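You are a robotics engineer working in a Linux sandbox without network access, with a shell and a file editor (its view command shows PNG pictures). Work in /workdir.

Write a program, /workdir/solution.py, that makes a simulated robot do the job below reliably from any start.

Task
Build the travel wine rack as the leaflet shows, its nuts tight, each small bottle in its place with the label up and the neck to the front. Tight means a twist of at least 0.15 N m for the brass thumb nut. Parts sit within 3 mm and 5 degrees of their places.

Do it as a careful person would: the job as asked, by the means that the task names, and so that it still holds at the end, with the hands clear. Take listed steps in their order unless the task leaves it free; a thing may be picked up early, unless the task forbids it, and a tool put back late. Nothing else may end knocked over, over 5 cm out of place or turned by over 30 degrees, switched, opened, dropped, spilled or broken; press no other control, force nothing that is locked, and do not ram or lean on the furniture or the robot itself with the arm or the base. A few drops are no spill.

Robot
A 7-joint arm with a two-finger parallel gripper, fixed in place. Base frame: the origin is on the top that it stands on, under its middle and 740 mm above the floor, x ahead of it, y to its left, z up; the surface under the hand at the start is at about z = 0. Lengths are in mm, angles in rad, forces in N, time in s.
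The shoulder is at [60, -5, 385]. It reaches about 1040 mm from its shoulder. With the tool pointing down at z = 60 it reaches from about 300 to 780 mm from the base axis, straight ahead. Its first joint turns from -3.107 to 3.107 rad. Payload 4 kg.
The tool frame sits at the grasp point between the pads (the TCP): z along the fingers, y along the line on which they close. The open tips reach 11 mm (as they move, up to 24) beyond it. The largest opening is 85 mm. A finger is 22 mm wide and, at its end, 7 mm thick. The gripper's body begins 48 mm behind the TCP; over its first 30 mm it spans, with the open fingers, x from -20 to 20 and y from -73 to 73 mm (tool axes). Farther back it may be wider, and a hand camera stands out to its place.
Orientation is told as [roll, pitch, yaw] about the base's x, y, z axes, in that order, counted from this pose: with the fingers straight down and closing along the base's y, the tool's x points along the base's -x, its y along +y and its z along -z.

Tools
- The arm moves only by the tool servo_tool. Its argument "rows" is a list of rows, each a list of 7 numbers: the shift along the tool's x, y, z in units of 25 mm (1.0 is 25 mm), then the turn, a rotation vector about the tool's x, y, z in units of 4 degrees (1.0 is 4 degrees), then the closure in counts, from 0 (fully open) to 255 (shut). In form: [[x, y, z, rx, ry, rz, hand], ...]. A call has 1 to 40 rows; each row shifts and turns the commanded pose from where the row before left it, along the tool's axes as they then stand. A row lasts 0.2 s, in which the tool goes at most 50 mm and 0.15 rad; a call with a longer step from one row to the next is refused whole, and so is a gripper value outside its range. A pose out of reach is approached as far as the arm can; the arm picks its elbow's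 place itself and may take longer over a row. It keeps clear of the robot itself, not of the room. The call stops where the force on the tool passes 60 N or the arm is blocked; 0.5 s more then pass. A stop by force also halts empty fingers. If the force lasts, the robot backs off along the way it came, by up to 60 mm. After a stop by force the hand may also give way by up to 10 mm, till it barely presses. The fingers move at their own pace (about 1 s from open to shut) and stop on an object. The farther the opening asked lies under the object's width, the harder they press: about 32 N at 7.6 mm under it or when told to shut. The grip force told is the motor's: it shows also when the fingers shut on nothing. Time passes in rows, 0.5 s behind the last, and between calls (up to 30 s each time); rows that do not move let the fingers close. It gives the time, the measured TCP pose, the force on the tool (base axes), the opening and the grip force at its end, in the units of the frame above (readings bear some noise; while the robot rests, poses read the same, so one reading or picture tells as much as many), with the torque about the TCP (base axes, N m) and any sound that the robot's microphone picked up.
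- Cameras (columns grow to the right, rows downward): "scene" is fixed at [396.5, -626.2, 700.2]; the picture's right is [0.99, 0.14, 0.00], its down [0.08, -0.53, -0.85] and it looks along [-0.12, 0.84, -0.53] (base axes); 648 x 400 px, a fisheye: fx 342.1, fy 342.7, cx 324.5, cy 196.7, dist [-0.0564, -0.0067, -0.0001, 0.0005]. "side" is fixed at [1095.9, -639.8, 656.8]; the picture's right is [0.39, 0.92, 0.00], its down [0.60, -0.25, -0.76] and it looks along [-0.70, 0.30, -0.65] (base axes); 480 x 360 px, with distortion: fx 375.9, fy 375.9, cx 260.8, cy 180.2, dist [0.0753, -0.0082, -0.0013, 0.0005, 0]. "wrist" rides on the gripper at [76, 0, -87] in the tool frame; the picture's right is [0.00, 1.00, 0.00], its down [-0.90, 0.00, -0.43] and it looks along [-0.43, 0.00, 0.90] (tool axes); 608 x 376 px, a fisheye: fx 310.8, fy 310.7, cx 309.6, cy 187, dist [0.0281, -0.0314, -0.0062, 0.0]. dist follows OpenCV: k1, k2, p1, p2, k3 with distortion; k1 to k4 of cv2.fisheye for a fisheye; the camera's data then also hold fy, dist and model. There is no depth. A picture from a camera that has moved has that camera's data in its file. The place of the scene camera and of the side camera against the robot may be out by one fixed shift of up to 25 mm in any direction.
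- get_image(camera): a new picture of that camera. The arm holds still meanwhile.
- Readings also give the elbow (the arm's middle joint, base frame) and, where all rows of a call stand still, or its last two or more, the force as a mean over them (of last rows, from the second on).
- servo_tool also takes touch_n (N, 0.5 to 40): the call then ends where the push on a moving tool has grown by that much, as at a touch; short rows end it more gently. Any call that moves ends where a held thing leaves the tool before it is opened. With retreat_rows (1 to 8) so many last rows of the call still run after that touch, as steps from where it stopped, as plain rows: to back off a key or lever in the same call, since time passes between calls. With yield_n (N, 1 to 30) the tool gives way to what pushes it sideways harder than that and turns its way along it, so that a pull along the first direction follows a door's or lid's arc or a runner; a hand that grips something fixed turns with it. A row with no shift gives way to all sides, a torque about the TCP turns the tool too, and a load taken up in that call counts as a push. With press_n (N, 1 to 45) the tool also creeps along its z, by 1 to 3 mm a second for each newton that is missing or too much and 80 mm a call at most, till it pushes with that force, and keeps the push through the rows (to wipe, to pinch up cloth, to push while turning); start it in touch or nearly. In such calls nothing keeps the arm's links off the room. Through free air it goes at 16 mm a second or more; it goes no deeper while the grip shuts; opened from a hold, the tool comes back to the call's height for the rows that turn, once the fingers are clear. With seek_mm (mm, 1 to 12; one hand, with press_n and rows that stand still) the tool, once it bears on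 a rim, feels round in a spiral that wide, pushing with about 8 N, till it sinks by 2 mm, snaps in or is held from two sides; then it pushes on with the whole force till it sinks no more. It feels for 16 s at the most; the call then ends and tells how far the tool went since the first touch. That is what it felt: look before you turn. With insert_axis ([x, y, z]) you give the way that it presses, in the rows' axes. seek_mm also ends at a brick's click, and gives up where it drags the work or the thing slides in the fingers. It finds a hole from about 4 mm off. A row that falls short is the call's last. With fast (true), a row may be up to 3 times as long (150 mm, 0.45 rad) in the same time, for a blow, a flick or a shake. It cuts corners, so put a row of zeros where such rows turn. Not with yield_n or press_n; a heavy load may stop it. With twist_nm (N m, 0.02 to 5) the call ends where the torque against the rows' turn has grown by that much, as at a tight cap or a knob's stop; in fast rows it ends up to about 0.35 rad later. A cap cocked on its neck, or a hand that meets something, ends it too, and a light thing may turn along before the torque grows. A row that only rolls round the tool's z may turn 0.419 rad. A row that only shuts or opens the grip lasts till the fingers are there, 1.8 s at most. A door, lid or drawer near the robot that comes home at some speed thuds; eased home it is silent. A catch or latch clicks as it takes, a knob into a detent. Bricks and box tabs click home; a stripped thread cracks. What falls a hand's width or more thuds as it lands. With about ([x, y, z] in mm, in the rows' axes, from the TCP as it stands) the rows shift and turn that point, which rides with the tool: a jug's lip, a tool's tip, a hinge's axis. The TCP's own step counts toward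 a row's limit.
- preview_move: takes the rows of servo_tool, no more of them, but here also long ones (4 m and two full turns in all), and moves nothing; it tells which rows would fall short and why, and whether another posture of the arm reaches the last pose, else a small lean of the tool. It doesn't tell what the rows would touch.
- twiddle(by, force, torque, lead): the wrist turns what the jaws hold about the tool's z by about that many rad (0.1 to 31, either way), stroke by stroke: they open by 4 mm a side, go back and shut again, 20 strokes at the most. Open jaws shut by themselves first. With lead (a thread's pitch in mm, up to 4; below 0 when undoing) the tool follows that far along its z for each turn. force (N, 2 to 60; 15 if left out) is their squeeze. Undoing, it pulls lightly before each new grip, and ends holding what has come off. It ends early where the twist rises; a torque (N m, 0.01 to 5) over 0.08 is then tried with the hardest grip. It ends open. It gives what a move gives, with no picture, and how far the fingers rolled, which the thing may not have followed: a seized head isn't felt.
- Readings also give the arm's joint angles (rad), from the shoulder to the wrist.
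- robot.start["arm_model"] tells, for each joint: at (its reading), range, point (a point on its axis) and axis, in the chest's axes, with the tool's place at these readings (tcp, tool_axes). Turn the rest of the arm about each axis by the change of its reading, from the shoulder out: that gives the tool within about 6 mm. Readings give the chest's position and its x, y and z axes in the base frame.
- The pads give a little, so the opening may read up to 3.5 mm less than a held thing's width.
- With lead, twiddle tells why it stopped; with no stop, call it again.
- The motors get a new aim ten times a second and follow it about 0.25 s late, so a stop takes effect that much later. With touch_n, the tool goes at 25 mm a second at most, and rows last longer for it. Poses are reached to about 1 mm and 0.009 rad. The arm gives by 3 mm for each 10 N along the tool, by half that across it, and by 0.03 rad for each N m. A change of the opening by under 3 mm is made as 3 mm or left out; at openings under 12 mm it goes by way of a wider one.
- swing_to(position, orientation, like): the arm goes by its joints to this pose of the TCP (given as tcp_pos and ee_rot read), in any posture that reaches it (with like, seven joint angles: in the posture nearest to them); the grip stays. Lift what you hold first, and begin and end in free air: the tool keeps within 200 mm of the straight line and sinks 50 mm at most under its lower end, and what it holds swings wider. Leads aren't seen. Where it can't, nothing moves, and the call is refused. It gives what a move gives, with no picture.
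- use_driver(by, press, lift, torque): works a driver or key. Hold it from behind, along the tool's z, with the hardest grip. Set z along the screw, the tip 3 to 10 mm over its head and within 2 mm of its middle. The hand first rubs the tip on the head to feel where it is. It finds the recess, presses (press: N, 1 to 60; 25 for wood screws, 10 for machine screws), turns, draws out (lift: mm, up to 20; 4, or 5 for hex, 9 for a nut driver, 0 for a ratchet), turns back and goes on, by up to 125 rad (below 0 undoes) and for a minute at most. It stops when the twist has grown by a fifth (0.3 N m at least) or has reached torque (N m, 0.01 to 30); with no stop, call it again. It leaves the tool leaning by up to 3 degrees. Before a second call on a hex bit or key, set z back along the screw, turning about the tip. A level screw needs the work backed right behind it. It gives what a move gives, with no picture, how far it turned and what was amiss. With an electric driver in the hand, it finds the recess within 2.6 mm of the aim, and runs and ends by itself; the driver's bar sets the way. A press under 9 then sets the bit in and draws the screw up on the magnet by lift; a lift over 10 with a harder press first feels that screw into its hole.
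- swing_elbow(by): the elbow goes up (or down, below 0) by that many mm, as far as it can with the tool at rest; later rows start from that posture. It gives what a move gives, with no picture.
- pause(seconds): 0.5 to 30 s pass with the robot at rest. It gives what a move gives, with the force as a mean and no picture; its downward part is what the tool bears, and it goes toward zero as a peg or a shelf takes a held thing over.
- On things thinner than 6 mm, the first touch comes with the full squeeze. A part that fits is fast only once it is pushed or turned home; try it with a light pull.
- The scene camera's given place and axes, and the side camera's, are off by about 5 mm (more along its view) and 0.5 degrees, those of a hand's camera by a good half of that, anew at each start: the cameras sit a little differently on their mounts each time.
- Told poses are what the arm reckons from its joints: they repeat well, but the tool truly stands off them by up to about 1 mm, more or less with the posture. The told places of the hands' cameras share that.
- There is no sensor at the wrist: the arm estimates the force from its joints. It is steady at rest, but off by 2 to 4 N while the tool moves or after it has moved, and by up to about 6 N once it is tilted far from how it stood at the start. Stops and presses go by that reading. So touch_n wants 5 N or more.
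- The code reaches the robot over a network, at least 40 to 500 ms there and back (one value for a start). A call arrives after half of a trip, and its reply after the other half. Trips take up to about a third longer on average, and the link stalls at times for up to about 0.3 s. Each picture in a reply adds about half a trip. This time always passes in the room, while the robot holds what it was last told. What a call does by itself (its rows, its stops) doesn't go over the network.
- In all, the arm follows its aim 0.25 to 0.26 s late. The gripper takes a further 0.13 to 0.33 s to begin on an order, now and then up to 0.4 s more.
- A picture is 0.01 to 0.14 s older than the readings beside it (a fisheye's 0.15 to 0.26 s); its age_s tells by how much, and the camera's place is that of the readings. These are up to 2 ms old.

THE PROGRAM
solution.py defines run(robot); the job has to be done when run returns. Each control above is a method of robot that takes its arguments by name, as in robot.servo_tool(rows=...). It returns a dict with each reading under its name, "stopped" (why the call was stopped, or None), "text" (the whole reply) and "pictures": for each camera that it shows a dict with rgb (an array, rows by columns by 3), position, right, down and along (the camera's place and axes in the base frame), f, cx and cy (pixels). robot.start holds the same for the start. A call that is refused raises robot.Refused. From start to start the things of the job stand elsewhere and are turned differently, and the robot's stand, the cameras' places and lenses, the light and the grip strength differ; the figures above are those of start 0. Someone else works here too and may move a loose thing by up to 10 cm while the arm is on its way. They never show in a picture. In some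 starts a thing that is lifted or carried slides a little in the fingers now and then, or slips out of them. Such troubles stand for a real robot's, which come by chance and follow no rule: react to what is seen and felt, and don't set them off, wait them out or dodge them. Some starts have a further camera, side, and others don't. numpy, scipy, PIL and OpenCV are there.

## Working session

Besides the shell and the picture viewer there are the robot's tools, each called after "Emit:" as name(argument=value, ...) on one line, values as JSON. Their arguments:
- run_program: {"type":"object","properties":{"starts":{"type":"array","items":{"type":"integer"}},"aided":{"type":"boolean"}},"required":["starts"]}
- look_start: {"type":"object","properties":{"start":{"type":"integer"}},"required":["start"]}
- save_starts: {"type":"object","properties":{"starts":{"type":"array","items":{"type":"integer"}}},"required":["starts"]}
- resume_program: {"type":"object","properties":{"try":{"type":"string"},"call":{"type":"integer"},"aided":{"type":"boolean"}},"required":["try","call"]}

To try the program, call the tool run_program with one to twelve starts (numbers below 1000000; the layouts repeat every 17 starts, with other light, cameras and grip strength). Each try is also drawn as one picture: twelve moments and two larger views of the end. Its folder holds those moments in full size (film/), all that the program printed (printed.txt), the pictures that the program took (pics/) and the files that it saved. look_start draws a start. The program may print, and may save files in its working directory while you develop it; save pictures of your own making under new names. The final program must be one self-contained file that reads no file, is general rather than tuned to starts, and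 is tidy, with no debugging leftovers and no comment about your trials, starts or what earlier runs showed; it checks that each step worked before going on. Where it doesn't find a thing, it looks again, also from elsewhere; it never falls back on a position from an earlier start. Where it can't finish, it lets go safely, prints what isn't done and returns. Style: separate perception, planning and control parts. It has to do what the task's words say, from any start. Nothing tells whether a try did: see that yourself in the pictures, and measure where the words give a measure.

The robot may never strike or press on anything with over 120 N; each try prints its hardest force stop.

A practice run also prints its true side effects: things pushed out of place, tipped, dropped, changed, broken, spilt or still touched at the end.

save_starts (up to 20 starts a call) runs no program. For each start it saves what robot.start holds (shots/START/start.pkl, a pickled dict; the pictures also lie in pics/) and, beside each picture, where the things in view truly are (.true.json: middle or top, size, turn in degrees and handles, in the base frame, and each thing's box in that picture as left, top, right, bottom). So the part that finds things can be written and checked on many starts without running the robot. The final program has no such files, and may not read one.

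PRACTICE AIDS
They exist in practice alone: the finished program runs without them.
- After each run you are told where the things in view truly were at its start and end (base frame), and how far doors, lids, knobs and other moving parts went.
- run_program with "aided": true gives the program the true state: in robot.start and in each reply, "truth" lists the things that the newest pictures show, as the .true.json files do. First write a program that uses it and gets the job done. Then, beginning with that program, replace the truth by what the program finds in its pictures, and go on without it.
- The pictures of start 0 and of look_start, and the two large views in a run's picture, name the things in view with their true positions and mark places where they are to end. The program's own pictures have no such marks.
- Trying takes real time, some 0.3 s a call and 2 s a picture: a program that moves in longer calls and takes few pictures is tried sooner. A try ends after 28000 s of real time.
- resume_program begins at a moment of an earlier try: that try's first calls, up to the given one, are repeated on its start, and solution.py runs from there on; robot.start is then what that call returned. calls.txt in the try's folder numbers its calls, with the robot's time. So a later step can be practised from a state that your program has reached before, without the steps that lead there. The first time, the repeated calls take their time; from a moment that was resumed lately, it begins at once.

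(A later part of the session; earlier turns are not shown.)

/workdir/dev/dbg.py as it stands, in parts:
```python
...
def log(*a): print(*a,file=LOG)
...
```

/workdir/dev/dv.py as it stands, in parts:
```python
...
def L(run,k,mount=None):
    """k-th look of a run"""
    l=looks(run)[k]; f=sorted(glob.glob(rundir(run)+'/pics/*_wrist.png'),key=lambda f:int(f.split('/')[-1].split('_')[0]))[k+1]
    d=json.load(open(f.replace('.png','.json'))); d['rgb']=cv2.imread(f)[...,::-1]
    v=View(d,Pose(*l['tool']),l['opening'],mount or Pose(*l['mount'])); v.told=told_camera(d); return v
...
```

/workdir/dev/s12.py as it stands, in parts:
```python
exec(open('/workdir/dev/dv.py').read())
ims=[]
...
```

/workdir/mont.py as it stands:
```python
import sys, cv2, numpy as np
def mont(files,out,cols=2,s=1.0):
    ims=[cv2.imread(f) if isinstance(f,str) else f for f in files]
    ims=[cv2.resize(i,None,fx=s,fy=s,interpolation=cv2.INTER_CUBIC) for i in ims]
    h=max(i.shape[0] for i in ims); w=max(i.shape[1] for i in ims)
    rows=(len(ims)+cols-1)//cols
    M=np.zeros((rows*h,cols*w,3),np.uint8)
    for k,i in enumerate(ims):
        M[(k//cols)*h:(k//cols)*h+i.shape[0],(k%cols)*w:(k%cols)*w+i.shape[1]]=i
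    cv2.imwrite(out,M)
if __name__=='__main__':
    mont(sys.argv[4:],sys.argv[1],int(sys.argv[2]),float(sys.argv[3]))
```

Emit:
run_program(starts=[102,103,104,105,106,107,108,109,110,111,112,113])

```text
start 102: the program ran to its end; ended at 1185 s after 600 calls; force stops 0; side effects: none; picture: runs/016_start102/film.png
truly, at the start (base frame, mm): marble rack base middle [358.0, -259.0, 68.0], turned -151.0 degrees; small green-labelled bottle middle [-63.0, -290.0, 30.0], turned -179.0 degrees; small red-labelled bottle middle [11.0, -285.0, 30.0], turned 1.0 degrees; small blue-labelled bottle middle [85.0, -288.0, 30.0], turned -179.0 degrees; walnut rail middle [41.0, -424.0, 20.0], turned 1.0 degrees; brass spacer middle [151.0, -216.0, 31.0], turned 1.0 degrees; walnut rail middle [41.0, -478.0, 20.0], turned 1.0 degrees; brass spacer middle [151.0, -266.0, 31.0], turned 1.0 degrees; small white-labelled bottle middle [783.0, -270.0, 30.0], turned 0.0 degrees; small purple-labelled bottle middle [709.0, -274.0, 30.0], turned 180.0 degrees; small yellow-labelled bottle middle [635.0, -270.0, 30.0], turned 0.0 degrees; walnut rail middle [681.0, -409.0, 20.0], turned 0.0 degrees; brass spacer middle [569.0, -202.0, 31.0], turned 0.0 degrees; walnut rail middle [681.0, -463.0, 20.0], turned 0.0 degrees; brass spacer middle [569.0, -252.0, 31.0], turned 0.0 degrees; brass thumb nut middle [152.0, -316.0, 16.0], turned 1.0 degrees
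truly, at the end (base frame, mm): marble rack base middle [358.0, -259.0, 68.0], turned -151.0 degrees; small green-labelled bottle middle [-63.0, -290.0, 30.0], turned -179.0 degrees; small red-labelled bottle middle [400.0, -195.0, 59.0], turned 29.0 degrees; small blue-labelled bottle middle [280.0, -259.0, 59.0], turned 29.0 degrees; walnut rail middle [339.0, -224.0, 31.0], turned -151.0 degrees; brass spacer middle [274.0, -351.0, 72.0], turned 7.0 degrees; walnut rail middle [378.0, -295.0, 31.0], turned -151.0 degrees; brass spacer middle [481.0, -238.0, 72.0], turned 81.0 degrees; small white-labelled bottle middle [341.0, -228.0, 59.0], turned 29.0 degrees; small purple-labelled bottle middle [709.0, -274.0, 30.0], turned 180.0 degrees; small yellow-labelled bottle middle [635.0, -270.0, 30.0], turned 0.0 degrees; walnut rail middle [684.0, -439.0, 20.0], turned -1.0 degrees; brass spacer middle [236.0, -281.0, 72.0], turned -38.0 degrees; walnut rail middle [681.0, -467.0, 20.0], turned 0.0 degrees; brass spacer middle [443.0, -168.0, 72.0], turned 36.0 degrees; brass thumb nut middle [152.0, -316.0, 16.0], turned 1.0 degrees
mishap: the rail is not where it was
mishap: the fingers met something beside the rail
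Stopped: no rail can be brought to its place. Not done: two upper rails, four nuts, the upper bottles.

start 103: the program ran to its end; ended at 2255 s after 1050 calls; force stops 0; side effects: none; picture: runs/016_start103/film.png
truly, at the start (base frame, mm): marble rack base middle [413.0, -226.0, 68.0], turned 74.0 degrees; small green-labelled bottle middle [-15.0, -271.0, 30.0], turned 177.0 degrees; small red-labelled bottle middle [60.0, -271.0, 30.0], turned -3.0 degrees; small blue-labelled bottle middle [133.0, -280.0, 30.0], turned 177.0 degrees; walnut rail middle [79.0, -412.0, 20.0], turned -3.0 degrees; brass spacer middle [203.0, -212.0, 31.0], turned -3.0 degrees; walnut rail middle [76.0, -466.0, 20.0], turned -3.0 degrees; brass spacer middle [200.0, -262.0, 31.0], turned -3.0 degrees; small white-labelled bottle middle [833.0, -270.0, 30.0], turned 0.0 degrees; small purple-labelled bottle middle [759.0, -274.0, 30.0], turned 180.0 degrees; small yellow-labelled bottle middle [685.0, -270.0, 30.0], turned 0.0 degrees; walnut rail middle [731.0, -409.0, 20.0], turned 0.0 degrees; brass spacer middle [619.0, -202.0, 31.0], turned 0.0 degrees; walnut rail middle [731.0, -463.0, 20.0], turned 0.0 degrees; brass spacer middle [619.0, -252.0, 31.0], turned 0.0 degrees; brass thumb nut middle [197.0, -312.0, 16.0], turned -3.0 degrees
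truly, at the end (base frame, mm): marble rack base middle [413.0, -227.0, 68.0], turned 73.0 degrees; small green-labelled bottle middle [449.0, -238.0, 141.0], turned -107.0 degrees; small red-labelled bottle middle [429.0, -303.0, 59.0], turned -107.0 degrees; small blue-labelled bottle middle [468.0, -173.0, 59.0], turned -107.0 degrees; walnut rail middle [450.0, -239.0, 31.0], turned -107.0 degrees; brass spacer middle [341.0, -329.0, 72.0], turned -22.0 degrees; walnut rail middle [374.0, -215.0, 31.0], turned -106.0 degrees; brass spacer middle [417.0, -352.0, 72.0], turned -22.0 degrees; small white-labelled bottle middle [449.0, -238.0, 59.0], turned -107.0 degrees; small purple-labelled bottle middle [468.0, -173.0, 141.0], turned -106.0 degrees; small yellow-labelled bottle middle [431.0, -303.0, 141.0], turned -107.0 degrees; walnut rail middle [374.0, -216.0, 113.0], turned -106.0 degrees; brass spacer middle [485.0, -125.0, 72.0], turned 6.0 degrees; walnut rail middle [451.0, -238.0, 113.0], turned -107.0 degrees; brass spacer middle [408.0, -102.0, 72.0], turned 6.0 degrees; brass thumb nut middle [408.0, -102.0, 139.0], turned -142.0 degrees
A nut is down and turned with the hardest grip, but its twist was too small to feel.

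start 104: the program ran to its end; ended at 2265 s after 1124 calls; force stops 0; side effects: none; picture: runs/016_start104/film.png
truly, at the start (base frame, mm): marble rack base middle [428.0, -220.0, 68.0], turned 88.0 degrees; small green-labelled bottle middle [-82.0, -279.0, 30.0], turned 178.0 degrees; small red-labelled bottle middle [-8.0, -277.0, 30.0], turned -2.0 degrees; small blue-labelled bottle middle [65.0, -283.0, 30.0], turned 178.0 degrees; walnut rail middle [16.0, -417.0, 20.0], turned -2.0 degrees; brass spacer middle [133.0, -213.0, 31.0], turned -2.0 degrees; walnut rail middle [14.0, -471.0, 20.0], turned -2.0 degrees; brass spacer middle [132.0, -263.0, 31.0], turned -2.0 degrees; small white-labelled bottle middle [783.0, -270.0, 30.0], turned 0.0 degrees; small purple-labelled bottle middle [709.0, -274.0, 30.0], turned -180.0 degrees; small yellow-labelled bottle middle [635.0, -270.0, 30.0], turned 0.0 degrees; walnut rail middle [681.0, -409.0, 20.0], turned 0.0 degrees; brass spacer middle [569.0, -202.0, 31.0], turned 0.0 degrees; walnut rail middle [681.0, -463.0, 20.0], turned 0.0 degrees; brass spacer middle [569.0, -252.0, 31.0], turned 0.0 degrees; brass thumb nut middle [131.0, -313.0, 16.0], turned -2.0 degrees
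truly, at the end (base frame, mm): marble rack base middle [428.0, -222.0, 68.0], turned 88.0 degrees; small green-labelled bottle middle [-82.0, -279.0, 30.0], turned 178.0 degrees; small red-labelled bottle middle [460.0, -291.0, 59.0], turned -92.0 degrees; small blue-labelled bottle middle [466.0, -156.0, 59.0], turned -92.0 degrees; walnut rail middle [467.0, -224.0, 31.0], turned 88.0 degrees; brass spacer middle [391.0, -103.0, 72.0], turned -6.0 degrees; walnut rail middle [387.0, -221.0, 31.0], turned 88.0 degrees; brass spacer middle [464.0, -341.0, 72.0], turned -12.0 degrees; small white-labelled bottle middle [463.0, -224.0, 59.0], turned -92.0 degrees; small purple-labelled bottle middle [709.0, -274.0, 30.0], turned -180.0 degrees; small yellow-labelled bottle middle [635.0, -270.0, 30.0], turned 0.0 degrees; walnut rail middle [387.0, -220.0, 113.0], turned -92.0 degrees; brass spacer middle [384.0, -338.0, 72.0], turned -137.0 degrees; walnut rail middle [467.0, -223.0, 113.0], turned -92.0 degrees; brass spacer middle [471.0, -106.0, 72.0], turned 66.0 degrees; brass thumb nut middle [461.0, -393.0, 11.0], turned -5.0 degrees
mishap: the nut is not where it was
mishap: the fingers did not close on the nut
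mishap: the nut is not where it was
mishap: the nut is not where it was
mishap: the nut does not go onto the rods
mishap: the nut is not where it was
mishap: the nut is not where it was
Stopped: the nut is not where it was. Not done: four nuts, the upper bottles.

start 105: the program ran to its end; ended at 2840 s after 1279 calls; force stops 0; side effects: none; picture: runs/016_start105/film.png
truly, at the start (base frame, mm): marble rack base middle [462.0, -195.0, 68.0], turned 4.0 degrees; small green-labelled bottle middle [35.0, -290.0, 30.0], turned -175.0 degrees; small red-labelled bottle middle [108.0, -279.0, 30.0], turned 5.0 degrees; small blue-labelled bottle middle [183.0, -276.0, 30.0], turned -175.0 degrees; walnut rail middle [150.0, -415.0, 20.0], turned 5.0 degrees; brass spacer middle [241.0, -198.0, 31.0], turned 5.0 degrees; walnut rail middle [155.0, -468.0, 20.0], turned 5.0 degrees; brass spacer middle [246.0, -248.0, 31.0], turned 5.0 degrees; small white-labelled bottle middle [886.0, -265.0, 30.0], turned 0.0 degrees; small purple-labelled bottle middle [812.0, -269.0, 30.0], turned 180.0 degrees; small yellow-labelled bottle middle [738.0, -264.0, 30.0], turned 0.0 degrees; walnut rail middle [783.0, -404.0, 20.0], turned 0.0 degrees; brass spacer middle [672.0, -196.0, 31.0], turned 0.0 degrees; walnut rail middle [783.0, -458.0, 20.0], turned 0.0 degrees; brass spacer middle [672.0, -246.0, 31.0], turned 0.0 degrees; brass thumb nut middle [251.0, -297.0, 16.0], turned 5.0 degrees
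truly, at the end (base frame, mm): marble rack base middle [463.0, -195.0, 68.0], turned 4.0 degrees; small green-labelled bottle middle [466.0, -232.0, 141.0], turned -176.0 degrees; small red-labelled bottle middle [398.0, -237.0, 59.0], turned -175.0 degrees; small blue-labelled bottle middle [534.0, -228.0, 59.0], turned -175.0 degrees; walnut rail middle [466.0, -235.0, 31.0], turned 4.0 degrees; brass spacer middle [348.0, -243.0, 72.0], turned 43.0 degrees; walnut rail middle [459.0, -155.0, 31.0], turned 4.0 degrees; brass spacer middle [578.0, -145.0, 72.0], turned 56.0 degrees; small white-labelled bottle middle [466.0, -232.0, 59.0], turned -175.0 degrees; small purple-labelled bottle middle [533.0, -227.0, 141.0], turned -176.0 degrees; small yellow-labelled bottle middle [398.0, -237.0, 141.0], turned -176.0 degrees; walnut rail middle [460.0, -155.0, 113.0], turned 4.0 degrees; brass spacer middle [342.0, -163.0, 72.0], turned 14.0 degrees; walnut rail middle [466.0, -234.0, 113.0], turned 4.0 degrees; brass spacer middle [584.0, -225.0, 72.0], turned 12.0 degrees; brass thumb nut middle [342.0, -163.0, 139.0], turned -2.0 degrees
mishap: the nut is not where it was
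A nut is down and turned with the hardest grip, but its twist was too small to feel.
A nut is down and turned with the hardest grip, but its twist was too small to feel.
A nut is down and turned with the hardest grip, but its twist was too small to feel.

start 106: the program ran to its end; ended at 2504 s after 1110 calls; force stops 0; side effects: none; picture: runs/016_start106/film.png
truly, at the start (base frame, mm): marble rack base middle [353.0, 113.0, 68.0], turned 45.0 degrees; small green-labelled bottle middle [118.0, -278.0, 30.0], turned -132.0 degrees; small red-labelled bottle middle [165.0, -221.0, 30.0], turned 48.0 degrees; small blue-labelled bottle middle [218.0, -169.0, 30.0], turned -132.0 degrees; walnut rail middle [286.0, -294.0, 20.0], turned 48.0 degrees; brass spacer middle [209.0, -72.0, 31.0], turned 48.0 degrees; walnut rail middle [326.0, -331.0, 20.0], turned 48.0 degrees; brass spacer middle [246.0, -106.0, 31.0], turned 48.0 degrees; small white-labelled bottle middle [709.0, 328.0, 30.0], turned 45.0 degrees; small purple-labelled bottle middle [660.0, 272.0, 30.0], turned -135.0 degrees; small yellow-labelled bottle middle [604.0, 223.0, 30.0], turned 45.0 degrees; walnut rail middle [735.0, 157.0, 20.0], turned 45.0 degrees; brass spacer middle [510.0, 224.0, 31.0], turned 45.0 degrees; walnut rail middle [774.0, 119.0, 20.0], turned 45.0 degrees; brass spacer middle [545.0, 189.0, 31.0], turned 45.0 degrees; brass thumb nut middle [283.0, -139.0, 16.0], turned 48.0 degrees
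truly, at the end (base frame, mm): marble rack base middle [359.0, 113.0, 68.0], turned 46.0 degrees; small green-labelled bottle middle [386.0, 87.0, 141.0], turned -134.0 degrees; small red-labelled bottle middle [338.0, 40.0, 59.0], turned -134.0 degrees; small blue-labelled bottle middle [434.0, 135.0, 59.0], turned -134.0 degrees; walnut rail middle [330.0, 141.0, 113.0], turned -134.0 degrees; brass spacer middle [412.0, 225.0, 72.0], turned 100.0 degrees; walnut rail middle [388.0, 86.0, 31.0], turned -134.0 degrees; brass spacer middle [248.0, 56.0, 72.0], turned 97.0 degrees; small white-labelled bottle middle [386.0, 88.0, 59.0], turned -134.0 degrees; small purple-labelled bottle middle [433.0, 136.0, 141.0], turned -134.0 degrees; small yellow-labelled bottle middle [340.0, 38.0, 141.0], turned -134.0 degrees; walnut rail middle [330.0, 141.0, 31.0], turned 46.0 degrees; brass spacer middle [306.0, 1.0, 72.0], turned 55.0 degrees; walnut rail middle [387.0, 86.0, 113.0], turned 46.0 degrees; brass spacer middle [470.0, 170.0, 72.0], turned 53.0 degrees; brass thumb nut middle [412.0, 226.0, 139.0], turned -163.0 degrees
mishap: stopped in row 14: the held thing left the tool; the commanded pose is now the measured one
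A nut is down and turned with the hardest grip, but its twist was too small to feel.

start 107: the program ran to its end; ended at 1137 s after 518 calls; force stops 0; side effects: tr bottle white is still touched; picture: runs/016_start107/film.png
truly, at the start (base frame, mm): marble rack base middle [456.0, -217.0, 68.0], turned -28.0 degrees; small green-labelled bottle middle [26.0, -287.0, 30.0], turned 180.0 degrees; small red-labelled bottle middle [100.0, -284.0, 30.0], turned 0.0 degrees; small blue-labelled bottle middle [174.0, -288.0, 30.0], turned 180.0 degrees; walnut rail middle [127.0, -423.0, 20.0], turned 0.0 degrees; brass spacer middle [241.0, -217.0, 31.0], turned 0.0 degrees; walnut rail middle [127.0, -477.0, 20.0], turned 0.0 degrees; brass spacer middle [240.0, -267.0, 31.0], turned 0.0 degrees; small white-labelled bottle middle [883.0, -270.0, 30.0], turned 0.0 degrees; small purple-labelled bottle middle [809.0, -274.0, 30.0], turned 180.0 degrees; small yellow-labelled bottle middle [735.0, -270.0, 30.0], turned 0.0 degrees; walnut rail middle [781.0, -409.0, 20.0], turned 0.0 degrees; brass spacer middle [669.0, -202.0, 31.0], turned 0.0 degrees; walnut rail middle [781.0, -463.0, 20.0], turned 0.0 degrees; brass spacer middle [669.0, -252.0, 31.0], turned 0.0 degrees; brass thumb nut middle [240.0, -317.0, 16.0], turned 0.0 degrees
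truly, at the end (base frame, mm): marble rack base middle [456.0, -217.0, 68.0], turned -28.0 degrees; small green-labelled bottle middle [101.0, -292.0, 30.0], turned 180.0 degrees; small red-labelled bottle middle [379.0, -217.0, 59.0], turned 152.0 degrees; small blue-labelled bottle middle [498.0, -282.0, 59.0], turned 152.0 degrees; walnut rail middle [438.0, -251.0, 31.0], turned -28.0 degrees; brass spacer middle [241.0, -217.0, 31.0], turned 0.0 degrees; walnut rail middle [476.0, -181.0, 31.0], turned -28.0 degrees; brass spacer middle [240.0, -267.0, 31.0], turned 0.0 degrees; small white-labelled bottle middle [40.0, -295.0, 227.0], turned 1.0 degrees; small purple-labelled bottle middle [174.0, -280.0, 30.0], turned -1.0 degrees; small yellow-labelled bottle middle [735.0, -270.0, 30.0], turned 0.0 degrees; walnut rail middle [781.0, -409.0, 20.0], turned 0.0 degrees; brass spacer middle [668.0, -202.0, 31.0], turned 0.0 degrees; walnut rail middle [781.0, -463.0, 20.0], turned 0.0 degrees; brass spacer middle [668.0, -252.0, 31.0], turned 0.0 degrees; brass thumb nut middle [240.0, -317.0, 16.0], turned 0.0 degrees
mishap: stopped in row 1: the arm was blocked; the commanded pose is now the measured one
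mishap: stopped in row 33: the arm was blocked; the commanded pose is now the measured one
mishap: stopped in row 33: the arm was blocked; the commanded pose is now the measured one
mishap: stopped in row 34: the arm was blocked; the commanded pose is now the measured one
mishap: stopped in row 1: the arm was blocked; the commanded pose is now the measured one
mishap: stopped in row 33: the arm was blocked (forearm on something outside); the commanded pose is now the measured one
mishap: stopped in row 1: the arm was blocked; the commanded pose is now the measured one
Stopped: stopped in row 1: the arm was blocked; the commanded pose is now the measured one. Not done: the lower bottles, four spacers, two upper rails, four nuts, the upper bottles.

start 108: the program ran to its end; ended at 2314 s after 1009 calls; force stops 0; side effects: none; picture: runs/016_start108/film.png
truly, at the start (base frame, mm): marble rack base middle [382.0, -220.0, 68.0], turned -75.0 degrees; small green-labelled bottle middle [-19.0, -265.0, 30.0], turned 173.0 degrees; small red-labelled bottle middle [55.0, -270.0, 30.0], turned -7.0 degrees; small blue-labelled bottle middle [128.0, -283.0, 30.0], turned 173.0 degrees; walnut rail middle [66.0, -412.0, 20.0], turned -7.0 degrees; brass spacer middle [203.0, -220.0, 31.0], turned -7.0 degrees; walnut rail middle [59.0, -465.0, 20.0], turned -7.0 degrees; brass spacer middle [196.0, -270.0, 31.0], turned -7.0 degrees; small white-labelled bottle middle [833.0, -270.0, 30.0], turned 0.0 degrees; small purple-labelled bottle middle [759.0, -274.0, 30.0], turned 180.0 degrees; small yellow-labelled bottle middle [685.0, -270.0, 30.0], turned 0.0 degrees; walnut rail middle [731.0, -409.0, 20.0], turned 0.0 degrees; brass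 spacer middle [619.0, -202.0, 31.0], turned 0.0 degrees; walnut rail middle [731.0, -463.0, 20.0], turned 0.0 degrees; brass spacer middle [619.0, -252.0, 31.0], turned 0.0 degrees; brass thumb nut middle [190.0, -320.0, 16.0], turned -7.0 degrees
truly, at the end (base frame, mm): marble rack base middle [382.0, -221.0, 68.0], turned -74.0 degrees; small green-labelled bottle middle [346.0, -231.0, 141.0], turned 106.0 degrees; small red-labelled bottle middle [329.0, -165.0, 59.0], turned 106.0 degrees; small blue-labelled bottle middle [365.0, -296.0, 59.0], turned 106.0 degrees; walnut rail middle [344.0, -231.0, 31.0], turned -74.0 degrees; brass spacer middle [453.0, -323.0, 72.0], turned 10.0 degrees; walnut rail middle [421.0, -209.0, 31.0], turned -74.0 degrees; brass spacer middle [312.0, -118.0, 72.0], turned -6.0 degrees; small white-labelled bottle middle [348.0, -230.0, 59.0], turned 106.0 degrees; small purple-labelled bottle middle [364.0, -296.0, 141.0], turned 106.0 degrees; small yellow-labelled bottle middle [328.0, -165.0, 141.0], turned 106.0 degrees; walnut rail middle [421.0, -210.0, 113.0], turned -74.0 degrees; brass spacer middle [389.0, -96.0, 72.0], turned -41.0 degrees; walnut rail middle [344.0, -231.0, 113.0], turned -74.0 degrees; brass spacer middle [377.0, -345.0, 72.0], turned -33.0 degrees; brass thumb nut middle [389.0, -96.0, 139.0], turned -58.0 degrees

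start 109: the program ran to its end; ended at 2491 s after 1094 calls; force stops 0; side effects: none; picture: runs/016_start109/film.png
truly, at the start (base frame, mm): marble rack base middle [470.0, -250.0, 68.0], turned 52.0 degrees; small green-labelled bottle middle [47.0, -286.0, 30.0], turned -179.0 degrees; small red-labelled bottle middle [121.0, -281.0, 30.0], turned 1.0 degrees; small blue-labelled bottle middle [195.0, -284.0, 30.0], turned -179.0 degrees; walnut rail middle [151.0, -419.0, 20.0], turned 1.0 degrees; brass spacer middle [260.0, -211.0, 31.0], turned 1.0 degrees; walnut rail middle [152.0, -473.0, 20.0], turned 1.0 degrees; brass spacer middle [261.0, -261.0, 31.0], turned 1.0 degrees; small white-labelled bottle middle [883.0, -270.0, 30.0], turned 0.0 degrees; small purple-labelled bottle middle [809.0, -274.0, 30.0], turned 180.0 degrees; small yellow-labelled bottle middle [735.0, -270.0, 30.0], turned 0.0 degrees; walnut rail middle [781.0, -409.0, 20.0], turned 0.0 degrees; brass spacer middle [669.0, -202.0, 31.0], turned 0.0 degrees; walnut rail middle [781.0, -463.0, 20.0], turned 0.0 degrees; brass spacer middle [669.0, -252.0, 31.0], turned 0.0 degrees; brass thumb nut middle [262.0, -311.0, 16.0], turned 1.0 degrees
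truly, at the end (base frame, mm): marble rack base middle [470.0, -251.0, 68.0], turned 52.0 degrees; small green-labelled bottle middle [499.0, -274.0, 141.0], turned -128.0 degrees; small red-labelled bottle middle [457.0, -327.0, 59.0], turned -128.0 degrees; small blue-labelled bottle middle [542.0, -221.0, 59.0], turned -128.0 degrees; walnut rail middle [501.0, -275.0, 31.0], turned 52.0 degrees; brass spacer middle [428.0, -368.0, 72.0], turned 8.0 degrees; walnut rail middle [438.0, -225.0, 31.0], turned 52.0 degrees; brass spacer middle [511.0, -133.0, 72.0], turned 104.0 degrees; small white-labelled bottle middle [499.0, -274.0, 59.0], turned -128.0 degrees; small purple-labelled bottle middle [541.0, -221.0, 141.0], turned -128.0 degrees; small yellow-labelled bottle middle [458.0, -328.0, 141.0], turned -128.0 degrees; walnut rail middle [438.0, -226.0, 113.0], turned 52.0 degrees; brass spacer middle [365.0, -319.0, 72.0], turned -19.0 degrees; walnut rail middle [501.0, -275.0, 113.0], turned 52.0 degrees; brass spacer middle [574.0, -182.0, 72.0], turned 63.0 degrees; brass thumb nut middle [511.0, -133.0, 139.0], turned -160.0 degrees
A nut is down and turned with the hardest grip, but its twist was too small to feel.

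start 110: the program ran to its end; ended at 2230 s after 1001 calls; force stops 0; side effects: none; picture: runs/016_start110/film.png
truly, at the start (base frame, mm): marble rack base middle [365.0, -178.0, 68.0], turned -20.0 degrees; small green-labelled bottle middle [-81.0, -284.0, 30.0], turned -174.0 degrees; small red-labelled bottle middle [-7.0, -272.0, 30.0], turned 6.0 degrees; small blue-labelled bottle middle [67.0, -268.0, 30.0], turned -174.0 degrees; walnut rail middle [36.0, -420.0, 20.0], turned 3.0 degrees; brass spacer middle [124.0, -189.0, 31.0], turned 6.0 degrees; walnut rail middle [42.0, -461.0, 20.0], turned 6.0 degrees; brass spacer middle [130.0, -238.0, 31.0], turned 6.0 degrees; small white-labelled bottle middle [783.0, -270.0, 30.0], turned 0.0 degrees; small purple-labelled bottle middle [709.0, -274.0, 30.0], turned 180.0 degrees; small yellow-labelled bottle middle [635.0, -270.0, 30.0], turned 0.0 degrees; walnut rail middle [681.0, -409.0, 20.0], turned 0.0 degrees; brass spacer middle [569.0, -202.0, 31.0], turned 0.0 degrees; walnut rail middle [681.0, -463.0, 20.0], turned 0.0 degrees; brass spacer middle [569.0, -252.0, 31.0], turned 0.0 degrees; brass thumb nut middle [135.0, -288.0, 16.0], turned 6.0 degrees
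truly, at the end (base frame, mm): marble rack base middle [366.0, -178.0, 68.0], turned -20.0 degrees; small green-labelled bottle middle [353.0, -213.0, 141.0], turned 160.0 degrees; small red-labelled bottle middle [289.0, -189.0, 59.0], turned 160.0 degrees; small blue-labelled bottle middle [417.0, -237.0, 59.0], turned 160.0 degrees; walnut rail middle [380.0, -139.0, 31.0], turned 160.0 degrees; brass spacer middle [491.0, -181.0, 72.0], turned 42.0 degrees; walnut rail middle [352.0, -215.0, 31.0], turned 160.0 degrees; brass spacer middle [242.0, -174.0, 72.0], turned 45.0 degrees; small white-labelled bottle middle [353.0, -212.0, 59.0], turned 160.0 degrees; small purple-labelled bottle middle [416.0, -236.0, 141.0], turned 160.0 degrees; small yellow-labelled bottle middle [289.0, -190.0, 141.0], turned 160.0 degrees; walnut rail middle [380.0, -140.0, 113.0], turned -20.0 degrees; brass spacer middle [463.0, -256.0, 72.0], turned -15.0 degrees; walnut rail middle [352.0, -215.0, 113.0], turned -20.0 degrees; brass spacer middle [270.0, -99.0, 72.0], turned -10.0 degrees; brass thumb nut middle [490.0, -181.0, 139.0], turned 128.0 degrees
mishap: stopped in row 18: the held thing left the tool; the commanded pose is now the measured one
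A nut is down and turned with the hardest grip, but its twist was too small to feel.

start 111: the program ran to its end; ended at 1138 s after 570 calls; force stops 0; side effects: none; picture: runs/016_start111/film.png
truly, at the start (base frame, mm): marble rack base middle [387.0, -255.0, 68.0], turned 64.0 degrees; small green-labelled bottle middle [-62.0, -279.0, 30.0], turned 178.0 degrees; small red-labelled bottle middle [13.0, -278.0, 30.0], turned -2.0 degrees; small blue-labelled bottle middle [86.0, -285.0, 30.0], turned 178.0 degrees; walnut rail middle [35.0, -418.0, 20.0], turned -2.0 degrees; brass spacer middle [155.0, -216.0, 31.0], turned -2.0 degrees; walnut rail middle [33.0, -472.0, 20.0], turned -2.0 degrees; brass spacer middle [153.0, -266.0, 31.0], turned -2.0 degrees; small white-labelled bottle middle [783.0, -270.0, 30.0], turned 0.0 degrees; small purple-labelled bottle middle [709.0, -274.0, 30.0], turned 180.0 degrees; small yellow-labelled bottle middle [635.0, -270.0, 30.0], turned 0.0 degrees; walnut rail middle [681.0, -409.0, 20.0], turned 0.0 degrees; brass spacer middle [569.0, -202.0, 31.0], turned 0.0 degrees; walnut rail middle [681.0, -463.0, 20.0], turned 0.0 degrees; brass spacer middle [569.0, -252.0, 31.0], turned 0.0 degrees; brass thumb nut middle [151.0, -316.0, 16.0], turned -2.0 degrees
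truly, at the end (base frame, mm): marble rack base middle [387.0, -255.0, 68.0], turned 64.0 degrees; small green-labelled bottle middle [-62.0, -279.0, 30.0], turned 178.0 degrees; small red-labelled bottle middle [390.0, -332.0, 59.0], turned -117.0 degrees; small blue-labelled bottle middle [450.0, -211.0, 59.0], turned -117.0 degrees; walnut rail middle [423.0, -273.0, 31.0], turned 64.0 degrees; brass spacer middle [403.0, -132.0, 72.0], turned 39.0 degrees; walnut rail middle [351.0, -237.0, 31.0], turned 64.0 degrees; brass spacer middle [298.0, -343.0, 72.0], turned -34.0 degrees; small white-labelled bottle middle [421.0, -272.0, 59.0], turned -117.0 degrees; small purple-labelled bottle middle [709.0, -274.0, 30.0], turned -180.0 degrees; small yellow-labelled bottle middle [635.0, -270.0, 30.0], turned 0.0 degrees; walnut rail middle [673.0, -386.0, 21.0], turned 0.0 degrees; brass spacer middle [475.0, -167.0, 72.0], turned -4.0 degrees; walnut rail middle [350.0, -237.0, 113.0], turned -116.0 degrees; brass spacer middle [370.0, -379.0, 72.0], turned -76.0 degrees; brass thumb nut middle [151.0, -316.0, 16.0], turned -2.0 degrees
mishap: stopped in row 3: the held thing left the tool; the commanded pose is now the measured one
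mishap: stopped in row 5: the held thing left the tool; the commanded pose is now the measured one
Stopped: no rail can be brought to its place. Not done: two upper rails, four nuts, the upper bottles.

start 112: the program ran to its end; ended at 2089 s after 931 calls; force stops 0; side effects: tr knob is still touched; picture: runs/016_start112/film.png
truly, at the start (base frame, mm): marble rack base middle [322.0, -213.0, 68.0], turned -46.0 degrees; small green-labelled bottle middle [-113.0, -281.0, 30.0], turned -175.0 degrees; small red-labelled bottle middle [-39.0, -271.0, 30.0], turned 5.0 degrees; small blue-labelled bottle middle [35.0, -269.0, 30.0], turned -175.0 degrees; walnut rail middle [0.0, -407.0, 20.0], turned 5.0 degrees; brass spacer middle [95.0, -192.0, 31.0], turned 5.0 degrees; walnut rail middle [4.0, -461.0, 20.0], turned 5.0 degrees; brass spacer middle [99.0, -242.0, 31.0], turned 5.0 degrees; small white-labelled bottle middle [733.0, -270.0, 30.0], turned 0.0 degrees; small purple-labelled bottle middle [659.0, -274.0, 30.0], turned -180.0 degrees; small yellow-labelled bottle middle [585.0, -270.0, 30.0], turned 0.0 degrees; walnut rail middle [631.0, -409.0, 20.0], turned 0.0 degrees; brass spacer middle [519.0, -202.0, 31.0], turned 0.0 degrees; walnut rail middle [631.0, -463.0, 20.0], turned 0.0 degrees; brass spacer middle [519.0, -252.0, 31.0], turned 0.0 degrees; brass thumb nut middle [103.0, -291.0, 16.0], turned 5.0 degrees
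truly, at the end (base frame, mm): marble rack base middle [332.0, -218.0, 68.0], turned -50.0 degrees; small green-labelled bottle middle [-113.0, -281.0, 30.0], turned -175.0 degrees; small red-labelled bottle middle [259.0, -191.0, 59.0], turned 130.0 degrees; small blue-labelled bottle middle [347.0, -295.0, 59.0], turned 130.0 degrees; walnut rail middle [363.0, -192.0, 113.0], turned 130.0 degrees; brass spacer middle [438.0, -282.0, 72.0], turned 43.0 degrees; walnut rail middle [302.0, -243.0, 31.0], turned 130.0 degrees; brass spacer middle [287.0, -102.0, 72.0], turned 32.0 degrees; small white-labelled bottle middle [305.0, -241.0, 59.0], turned 130.0 degrees; small purple-labelled bottle middle [659.0, -274.0, 30.0], turned -180.0 degrees; small yellow-labelled bottle middle [585.0, -270.0, 30.0], turned 0.0 degrees; walnut rail middle [363.0, -192.0, 31.0], turned -50.0 degrees; brass spacer middle [377.0, -334.0, 72.0], turned -13.0 degrees; walnut rail middle [301.0, -243.0, 113.0], turned -50.0 degrees; brass spacer middle [226.0, -153.0, 72.0], turned -42.0 degrees; brass thumb nut middle [288.0, -104.0, 160.0], turned -27.0 degrees
mishap: the fingers met something beside the nut
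mishap: stopped in row 11: the held thing left the tool; the commanded pose is now the measured one
mishap: the nut is not where it was
mishap: the nut does not go onto the rods
mishap: the nut does not go onto the rods
mishap: the nut does not go onto the rods
mishap: the nut does not go onto the rods
Stopped: the nut does not go onto the rods. Not done: four nuts, the upper bottles.

start 113: the program ran to its end; ended at 2289 s after 1095 calls; force stops 0; side effects: none; picture: runs/016_start113/film.png
truly, at the start (base frame, mm): marble rack base middle [312.0, -248.0, 68.0], turned -46.0 degrees; small green-labelled bottle middle [-101.0, -274.0, 30.0], turned 180.0 degrees; small red-labelled bottle middle [-27.0, -270.0, 30.0], turned 0.0 degrees; small blue-labelled bottle middle [47.0, -274.0, 30.0], turned 180.0 degrees; walnut rail middle [1.0, -409.0, 20.0], turned 0.0 degrees; brass spacer middle [113.0, -202.0, 31.0], turned 0.0 degrees; walnut rail middle [1.0, -463.0, 20.0], turned 0.0 degrees; brass spacer middle [113.0, -252.0, 31.0], turned 0.0 degrees; small white-labelled bottle middle [733.0, -270.0, 30.0], turned 0.0 degrees; small purple-labelled bottle middle [659.0, -274.0, 30.0], turned 180.0 degrees; small yellow-labelled bottle middle [585.0, -270.0, 30.0], turned 0.0 degrees; walnut rail middle [631.0, -409.0, 20.0], turned 0.0 degrees; brass spacer middle [519.0, -202.0, 31.0], turned 0.0 degrees; walnut rail middle [631.0, -463.0, 20.0], turned 0.0 degrees; brass spacer middle [519.0, -252.0, 31.0], turned 0.0 degrees; brass thumb nut middle [113.0, -302.0, 16.0], turned 0.0 degrees
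truly, at the end (base frame, mm): marble rack base middle [314.0, -247.0, 68.0], turned -47.0 degrees; small green-labelled bottle middle [286.0, -272.0, 141.0], turned 133.0 degrees; small red-labelled bottle middle [240.0, -223.0, 59.0], turned 133.0 degrees; small blue-labelled bottle middle [333.0, -321.0, 59.0], turned 133.0 degrees; walnut rail middle [343.0, -219.0, 113.0], turned 133.0 degrees; brass spacer middle [424.0, -305.0, 72.0], turned 35.0 degrees; walnut rail middle [285.0, -274.0, 31.0], turned 133.0 degrees; brass spacer middle [263.0, -133.0, 72.0], turned 35.0 degrees; small white-labelled bottle middle [288.0, -271.0, 59.0], turned 133.0 degrees; small purple-labelled bottle middle [333.0, -321.0, 141.0], turned 133.0 degrees; small yellow-labelled bottle middle [240.0, -222.0, 141.0], turned 133.0 degrees; walnut rail middle [344.0, -219.0, 31.0], turned -47.0 degrees; brass spacer middle [365.0, -360.0, 72.0], turned -39.0 degrees; walnut rail middle [284.0, -274.0, 113.0], turned -47.0 degrees; brass spacer middle [204.0, -187.0, 72.0], turned -41.0 degrees; brass thumb nut middle [424.0, -305.0, 139.0], turned 97.0 degrees
mishap: the rail sticks on the rods
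A nut is down and turned with the hardest grip, but its twist was too small to feel.
A nut is down and turned with the hardest grip, but its twist was too small to feel.
```

```bash
cd /workdir; cat > dev/ctx.sh <<'E'
#!/bin/bash
# ctx.sh run before after [n-th]
f=/workdir/runs/$1/log.txt
n=$(grep -n '^!! ' $f | sed -n "${4:-1}p" | cut -d: -f1)
sed -n "$((n-$2)),$((n+$3))p" $f | sed -e 's/ T \[[^]]*\]//' -e 's/-0\.0\b/0/g; s/\b0\.0\b/0/g' | cut -c1-${W:-150}
E
chmod +x dev/ctx.sh; dev/ctx.sh 016_start102 3 26; echo ------; dev/ctx.sh 016_start111 9 12;  echo ------; dev/ctx.sh 016_start111 7 14 2
```

```text
== TAKE rail [681.7 -408.4 5.0 0 0 0.3] to [0 40.0 98.0 0 0 180.0] pitch,roll [6.0 0] c353
  L81  rail [-0.5 -0.2 0.3 0 0 -0.1] q1.00 end1.0 hole0.9 lip1.0 top1.0
  L82  rail [4.6 -2.3 0 0 0 1.4] q0.06 end0.0 hole0.6 lip0.0 top0.0
!! MISHAP c358 the rail is not where it was
    grip26 c359 t691 [673.7 -408.6 77.7] e [-0.2 0 -0.3 0 0.1 0.1] F [1.9 0.6 1.6] w 25.2 g0 el1 J [0.08 0.67] 0.62 
  L86  bottle [-1.8 0.9 3.4 0 0 6.1] q0.91 body1.0 cap1.0 collar0.9 crown1.0 heel0.3 label01.0 label11.0 seam0.7
  L86  bottle [2.1 -1.2 3.2 0 0 -2.5] q0.86 body1.0 cap1.0 collar0.8 crown0.8 heel0.2 label01.0 label11.0 seam0.0
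  L86  nut [-0.6 2.7 1.5 0 0 0] q0.95 dome1.0 flank1.0 foot0.9
  L86  nut [-2.4 2.9 1.2 0 0 0] q0.92 dome1.0 flank1.0 foot0.8
find [681.7 -408.4 5.0] missing [('rail', None), ('rail', None)]
find [632.9 -331.9 14.8] missing [('rail', None), ('rail', None)]
    swing_elbow c380 t738 [591.0 -307.7 299.8] e [0 0 0 0 0 0] F [1.3 1.2 -0.1] w 25.2 g0 el52 J [-0.36 2.55] 2.70 
    swing_elbow c391 t758 [591.3 -307.9 300.5] e [0 0 0 0 0 0] F [1.4 0.2 0.5] w 25.2 g0 el51 J [0.44 -1.41] -1.60 
  L96  rail [-4.3 5.8 1.7 0 0 0.4] q0.62 end0.8 foot0.3 hole0.5 lip0.8 ridge0.3 top1.0
find [591.1 -307.7 13.2] missing [('rail', None), ('rail', None)]
    swing_elbow c394 t765 [591.3 -307.9 299.9] e [0 0 0 0 0 0] F [0.6 0.9 0.3] w 25.2 g0 el33 J [0.30 -2.57] -2.70 
  L102  rail [-1.6 10.1 2.1 0 0 -0.8] q0.92 end1.0 foot1.0 hole0.9 lip1.0 ridge0.6 top1.0
find [708.6 -272.6 29.5] missing [('rail', None)]
find [415.3 -205.3 51.8] missing [('rail', None)]
    swing_elbow c421 t821 [414.9 -204.7 299.7] e [0 0 0 0 0 0] F [2.7 1.4 0.1] w 25.2 g0 el68 J [0.64 -2.42] -2.70 
    swing_elbow c423 t824 [338.5 -258.1 300.5] e [0 0 0 0 0 0] F [1.9 1.1 0.3] w 25.2 g0 el35 J [0.42 -2.54] -2.70 
find [338.5 -258.5 22.1] missing [('rail', None)]
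    swing_elbow c436 t850 [338.9 -258.9 299.6] e [0 0 0 0 0 0] F [-0.2 1.4 1.1] w 25.2 g0 el65 J [-0.57 2.47] 2.70 
find [254.7 -315.7 45.3] missing [('rail', None)]
find [152.0 -339.7 5.0] missing [('rail', None)]
find [-63.4 -289.7 29.5] missing [('rail', None)]
== TAKE rail [685.0 -438.5 5.0 0 0 -0.8] to [0 40.0 98.0 0 0 180.0] pitch,roll [12.0 0] c475
  L133  rail [-1.0 -0.4 0.1 0 0 0] q0.96 end0.9 hole0.8 lip1.0 top1.0
  L134  rail [-0.1 0 0.3 0 0 0] q1.00 hole1.0 lip1.0 top1.0
    >to c482 t947 [678.4 -436.5 41.8] e [0 0 0 0 0 0] F [2.1 1.5 1.2] w 25.2 g0 el37 J [-0.32 0.61] 0.66 r 9: touch
------
  L69  spacer [-0.5 0.5 0.3 0 0.1 0] q0.95 bore1.0 flank1.0 foot1.0 top0.8
== TAKE spacer [568.2 -202.5 5.0 0 0 165.0] to [118.0 -40.0 46.0 0 0 90.0] pitch,roll [0 0] c302
  L70  spacer [-0.6 -0.5 0 0 0 0] q1.00 bore1.0 flank1.0 foot1.0 top1.0
  L71  spacer [0.1 0.1 0.1 0 0 0] q1.00 bore1.0 flank1.0 foot1.0 top1.0
    >to c308 t624 [568.8 -201.4 56.9] e [0.1 0.8 -0.2 0.3 -0.1 0] F [-0.9 -0.2 1.3] w 25.2 g0 el47 J [-0.20 -0.08] 0.12 
    land1 c310 t628 [568.9 -202.4 57.4] e [0.2 -0.2 0.3 0.1 -0.1 0.1] F [-0.7 0 0.2] w 25.2 g0 el47 J [-0.20 -0.08] 0.12 
  L72  spacer [0.1 0.2 0.2 0 0 0] q0.93 bore0.5 flank1.0 foot1.0 top0.9
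    grip0 c312 t630 [569.0 -202.5 57.5] e [0.3 -0.3 0.4 0.1 -0.1 0.1] F [-0.6 -0.1 0.1] w 14.4 g32 el47 J [-0.20 -0.08] 0.12 
    > c313 t631 [569.1 -203.0 98.2] e [0 0 0 0 0 0] F [0.3 -0.3 0.1] w 0 g26 el48 J [-0.21 -0.07] 0.12 r 3: the held thing left the tool
!! MISHAP c313 stopped in row 3: the held thing left the tool; the commanded pose is now the measured one
    grip25 c314 t633 [569.0 -202.8 98.0] e [-0.1 0.2 -0.2 0 0.1 0] F [0.3 -0.2 0] w 24.8 g0 el48 J [-0.21 -0.07] 0.12 
    swing_elbow c317 t641 [568.8 -203.0 254.9] e [0 0 0 0 0 0] F [-1.5 -1.1 -0.5] w 24.8 g0 el52 J [-0.30 1.80] 1.96 
    swing_elbow c319 t643 [569.0 -202.9 254.9] e [0 0 0 0 0 0] F [0.3 -0.4 -1.8] w 24.8 g0 el40 J [-0.22 2.23] 2.35 
    swing_elbow c326 t657 [569.1 -203.4 255.2] e [0 0 0 0 0 0] F [-0.3 -0.8 -0.8] w 24.8 g0 el65 J [0.47 -0.54] -0.79 
  L76  bottle [2.2 2.0 3.8 0 0 2.0] q0.88 body1.0 cap1.0 collar0.9 crown0.6 heel0.1 label01.0 label11.0 seam0.6
  L76  bottle [-3.7 0.3 3.1 0 0 1.5] q0.75 body0.9 cap1.0 collar0.8 crown1.0 heel0.4 label01.0 label11.0 seam0.1
  L76  nut [2.0 2.8 1.8 0 0 0] q1.00 dome1.0 flank1.0 foot1.0
  L76  nut [2.3 2.8 1.7 0 0 0] q1.00 dome1.0 flank1.0 foot1.0
  L76  spacer [-0.2 1.0 2.9 0 0 0] q0.98 bore1.0 flank1.0 foot1.0 top1.0
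find [569.1 -203.0 98.2] missing []
== TAKE spacer [568.9 -202.0 5.0 0 0 165.0] to [118.0 -40.0 46.0 0 0 90.0] pitch,roll [0 0] c328
    swing_elbow c329 t664 [569.3 -202.6 254.9] e [0 0 0 0 0 0] F [-0.9 -1.1 -1.1] w 24.8 g0 el67 J [0.48 -2.09] -2.35 
------
    >to c396 t786 [678.0 -410.5 33.3] e [-0.1 -1.1 -0.6 0.3 -0.2 -0.1] F [0.2 0.4 0.6] w 25.2 g0 el17 J [-0.13 0.60] 0.61 
    land2 c399 t792 [677.8 -409.5 33.8] e [-0.3 -0.1 -0.1 0.3 -0.1 -0.1] F [0.1 -0.3 -1.3] w 25.2 g0 el17 J [-0.13 0.60] 0.61 
  L91  rail [-0.3 0.2 0 0 0 0.1] q0.93 lip0.8 top0.9
    grip0 c401 t794 [677.9 -409.5 34.0] e [-0.2 -0.1 0.1 0.3 -0.1 -0.2] F [-0.1 -0.2 -1.4] w 16.0 g33 el17 J [-0.13 0.60] 0.61 
  L92 HELD rail [0 -0.2 0 0 0 0] q0.95 lip0.9 top1.0
    SOUND c404  [[1.0, 0, 0], [0, 1.0, 0], [0, 0, 1.0]] heard: thud stopped in row 5: the held thing left the tool; the commanded pose is now t
    > c404 t798 [650.9 -394.8 246.3] e [0 0 0 0 0 0] F [-0.8 0.2 1.4] w 0 g25 el17 J [-0.12 0.48] 0.51 r 5: the held thing left the tool
!! MISHAP c404 stopped in row 5: the held thing left the tool; the commanded pose is now the measured one
  L96  bottle [-1.7 -3.4 3.3 0 0 -2.1] q0.93 body1.0 cap1.0 collar1.0 crown1.0 heel0.6 label01.0 label11.0 seam0.7
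  L96  bottle [2.0 -0.5 2.9 0 0 -2.5] q0.86 body1.0 cap1.0 collar1.0 crown0.9 heel0.1 label00.9 label11.0 seam0.0
  L96  rail [-1.8 3.6 1.7 0 0 0.2] q0.98 end0.9 foot1.0 hole1.0 lip1.0 ridge0.9 top1.0
  L96  nut [-0.5 2.6 1.4 0 0 0] q0.97 dome1.0 flank1.0 foot0.9
  L96  nut [-2.3 2.6 1.5 0 0 0] q0.93 dome1.0 flank1.0 foot0.8
find [650.9 -394.8 246.3] missing [('rail', None)]
find [680.3 -409.2 6.0] missing [('rail', None)]
find [632.9 -332.3 14.8] missing [('rail', None)]
    swing_elbow c433 t865 [620.0 -299.6 300.8] e [0 0 0 0 0 0] F [-0.1 -0.2 -1.2] w 0 g25 el49 J [0.46 -2.52] -2.69 
find [620.0 -299.4 17.2] missing [('rail', None)]
    swing_elbow c446 t893 [620.2 -299.2 299.8] e [0 0 0 0 0 0] F [-0.7 -0.2 -0.1] w 0 g25 el33 J [-0.23 2.61] 2.69 
find [681.1 -463.2 5.0] missing [('rail', None)]
    swing_elbow c471 t944 [403.2 -263.9 299.8] e [0 0 0 0 0 0] F [-1.0 -0.4 0.5] w 0 g24 el36 J [-0.25 1.49] 1.60 
find [403.7 -263.1 34.4] missing [('rail', None)]
```

```bash
cd /workdir && cat > /tmp/v1.py <<'E'
exec(open('/workdir/dev/dv.py').read())
ims=[]
for r,k in (((16,102),81),((16,102),82),((16,102),134),((16,102),85),((16,111),93),((16,111),95)):
    v=L(r,k); im=v.rgb[...,::-1].copy(); cv2.putText(im,f'{r[1]} {k}',(5,20),0,.7,(0,0,255),2); ims.append(im)
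cv2.imwrite('/tmp/a.png',np.vstack([np.hstack(ims[:3]),np.hstack(ims[3:])]))
E
OMP_NUM_THREADS=1 python3 /tmp/v1.py; for s in 106 110; do dev/ctx.sh 016_start$s 4 1; grep -A12 '^!! ' runs/016_start$s/log.txt | grep find; done
```

```text
   stroke c706 t1507 z128.6 twist 0.19 el38
   stroke c710 t1519 z128.3 twist 0.20 el38
   stroke c714 t1530 z128.0 twist 0.13 el38
    > c716 t1535 [267.5 58.5 171.6] e [0 0 0 0 0 0] F [-0.4 0 3.0] w 0 g29 el9 J [-0.02 -0.27] -0.37 r 14: the held thing left the tool
!! MISHAP c716 stopped in row 14: the held thing left the tool; the commanded pose is now the measured one
== TIGHTEN [240.9 57.4 128.0] lean 0.28 16 c718
   stroke c604 t1274 z128.2 twist 0.01 el25
   stroke c608 t1286 z128.0 twist 0.06 el24
   stroke c612 t1298 z128.0 twist 0.33 el25
    > c614 t1303 [271.1 -107.6 172.7] e [0 0 0 0 0 0] F [-1.0 1.0 1.4] w 0 g35 el30 J [0.31 -0.50] -0.94 r 18: the held thing left the tool
!! MISHAP c614 stopped in row 18: the held thing left the tool; the commanded pose is now the measured one
== TIGHTEN [267.9 -98.2 128.0] lean 0.07 16 c616
```

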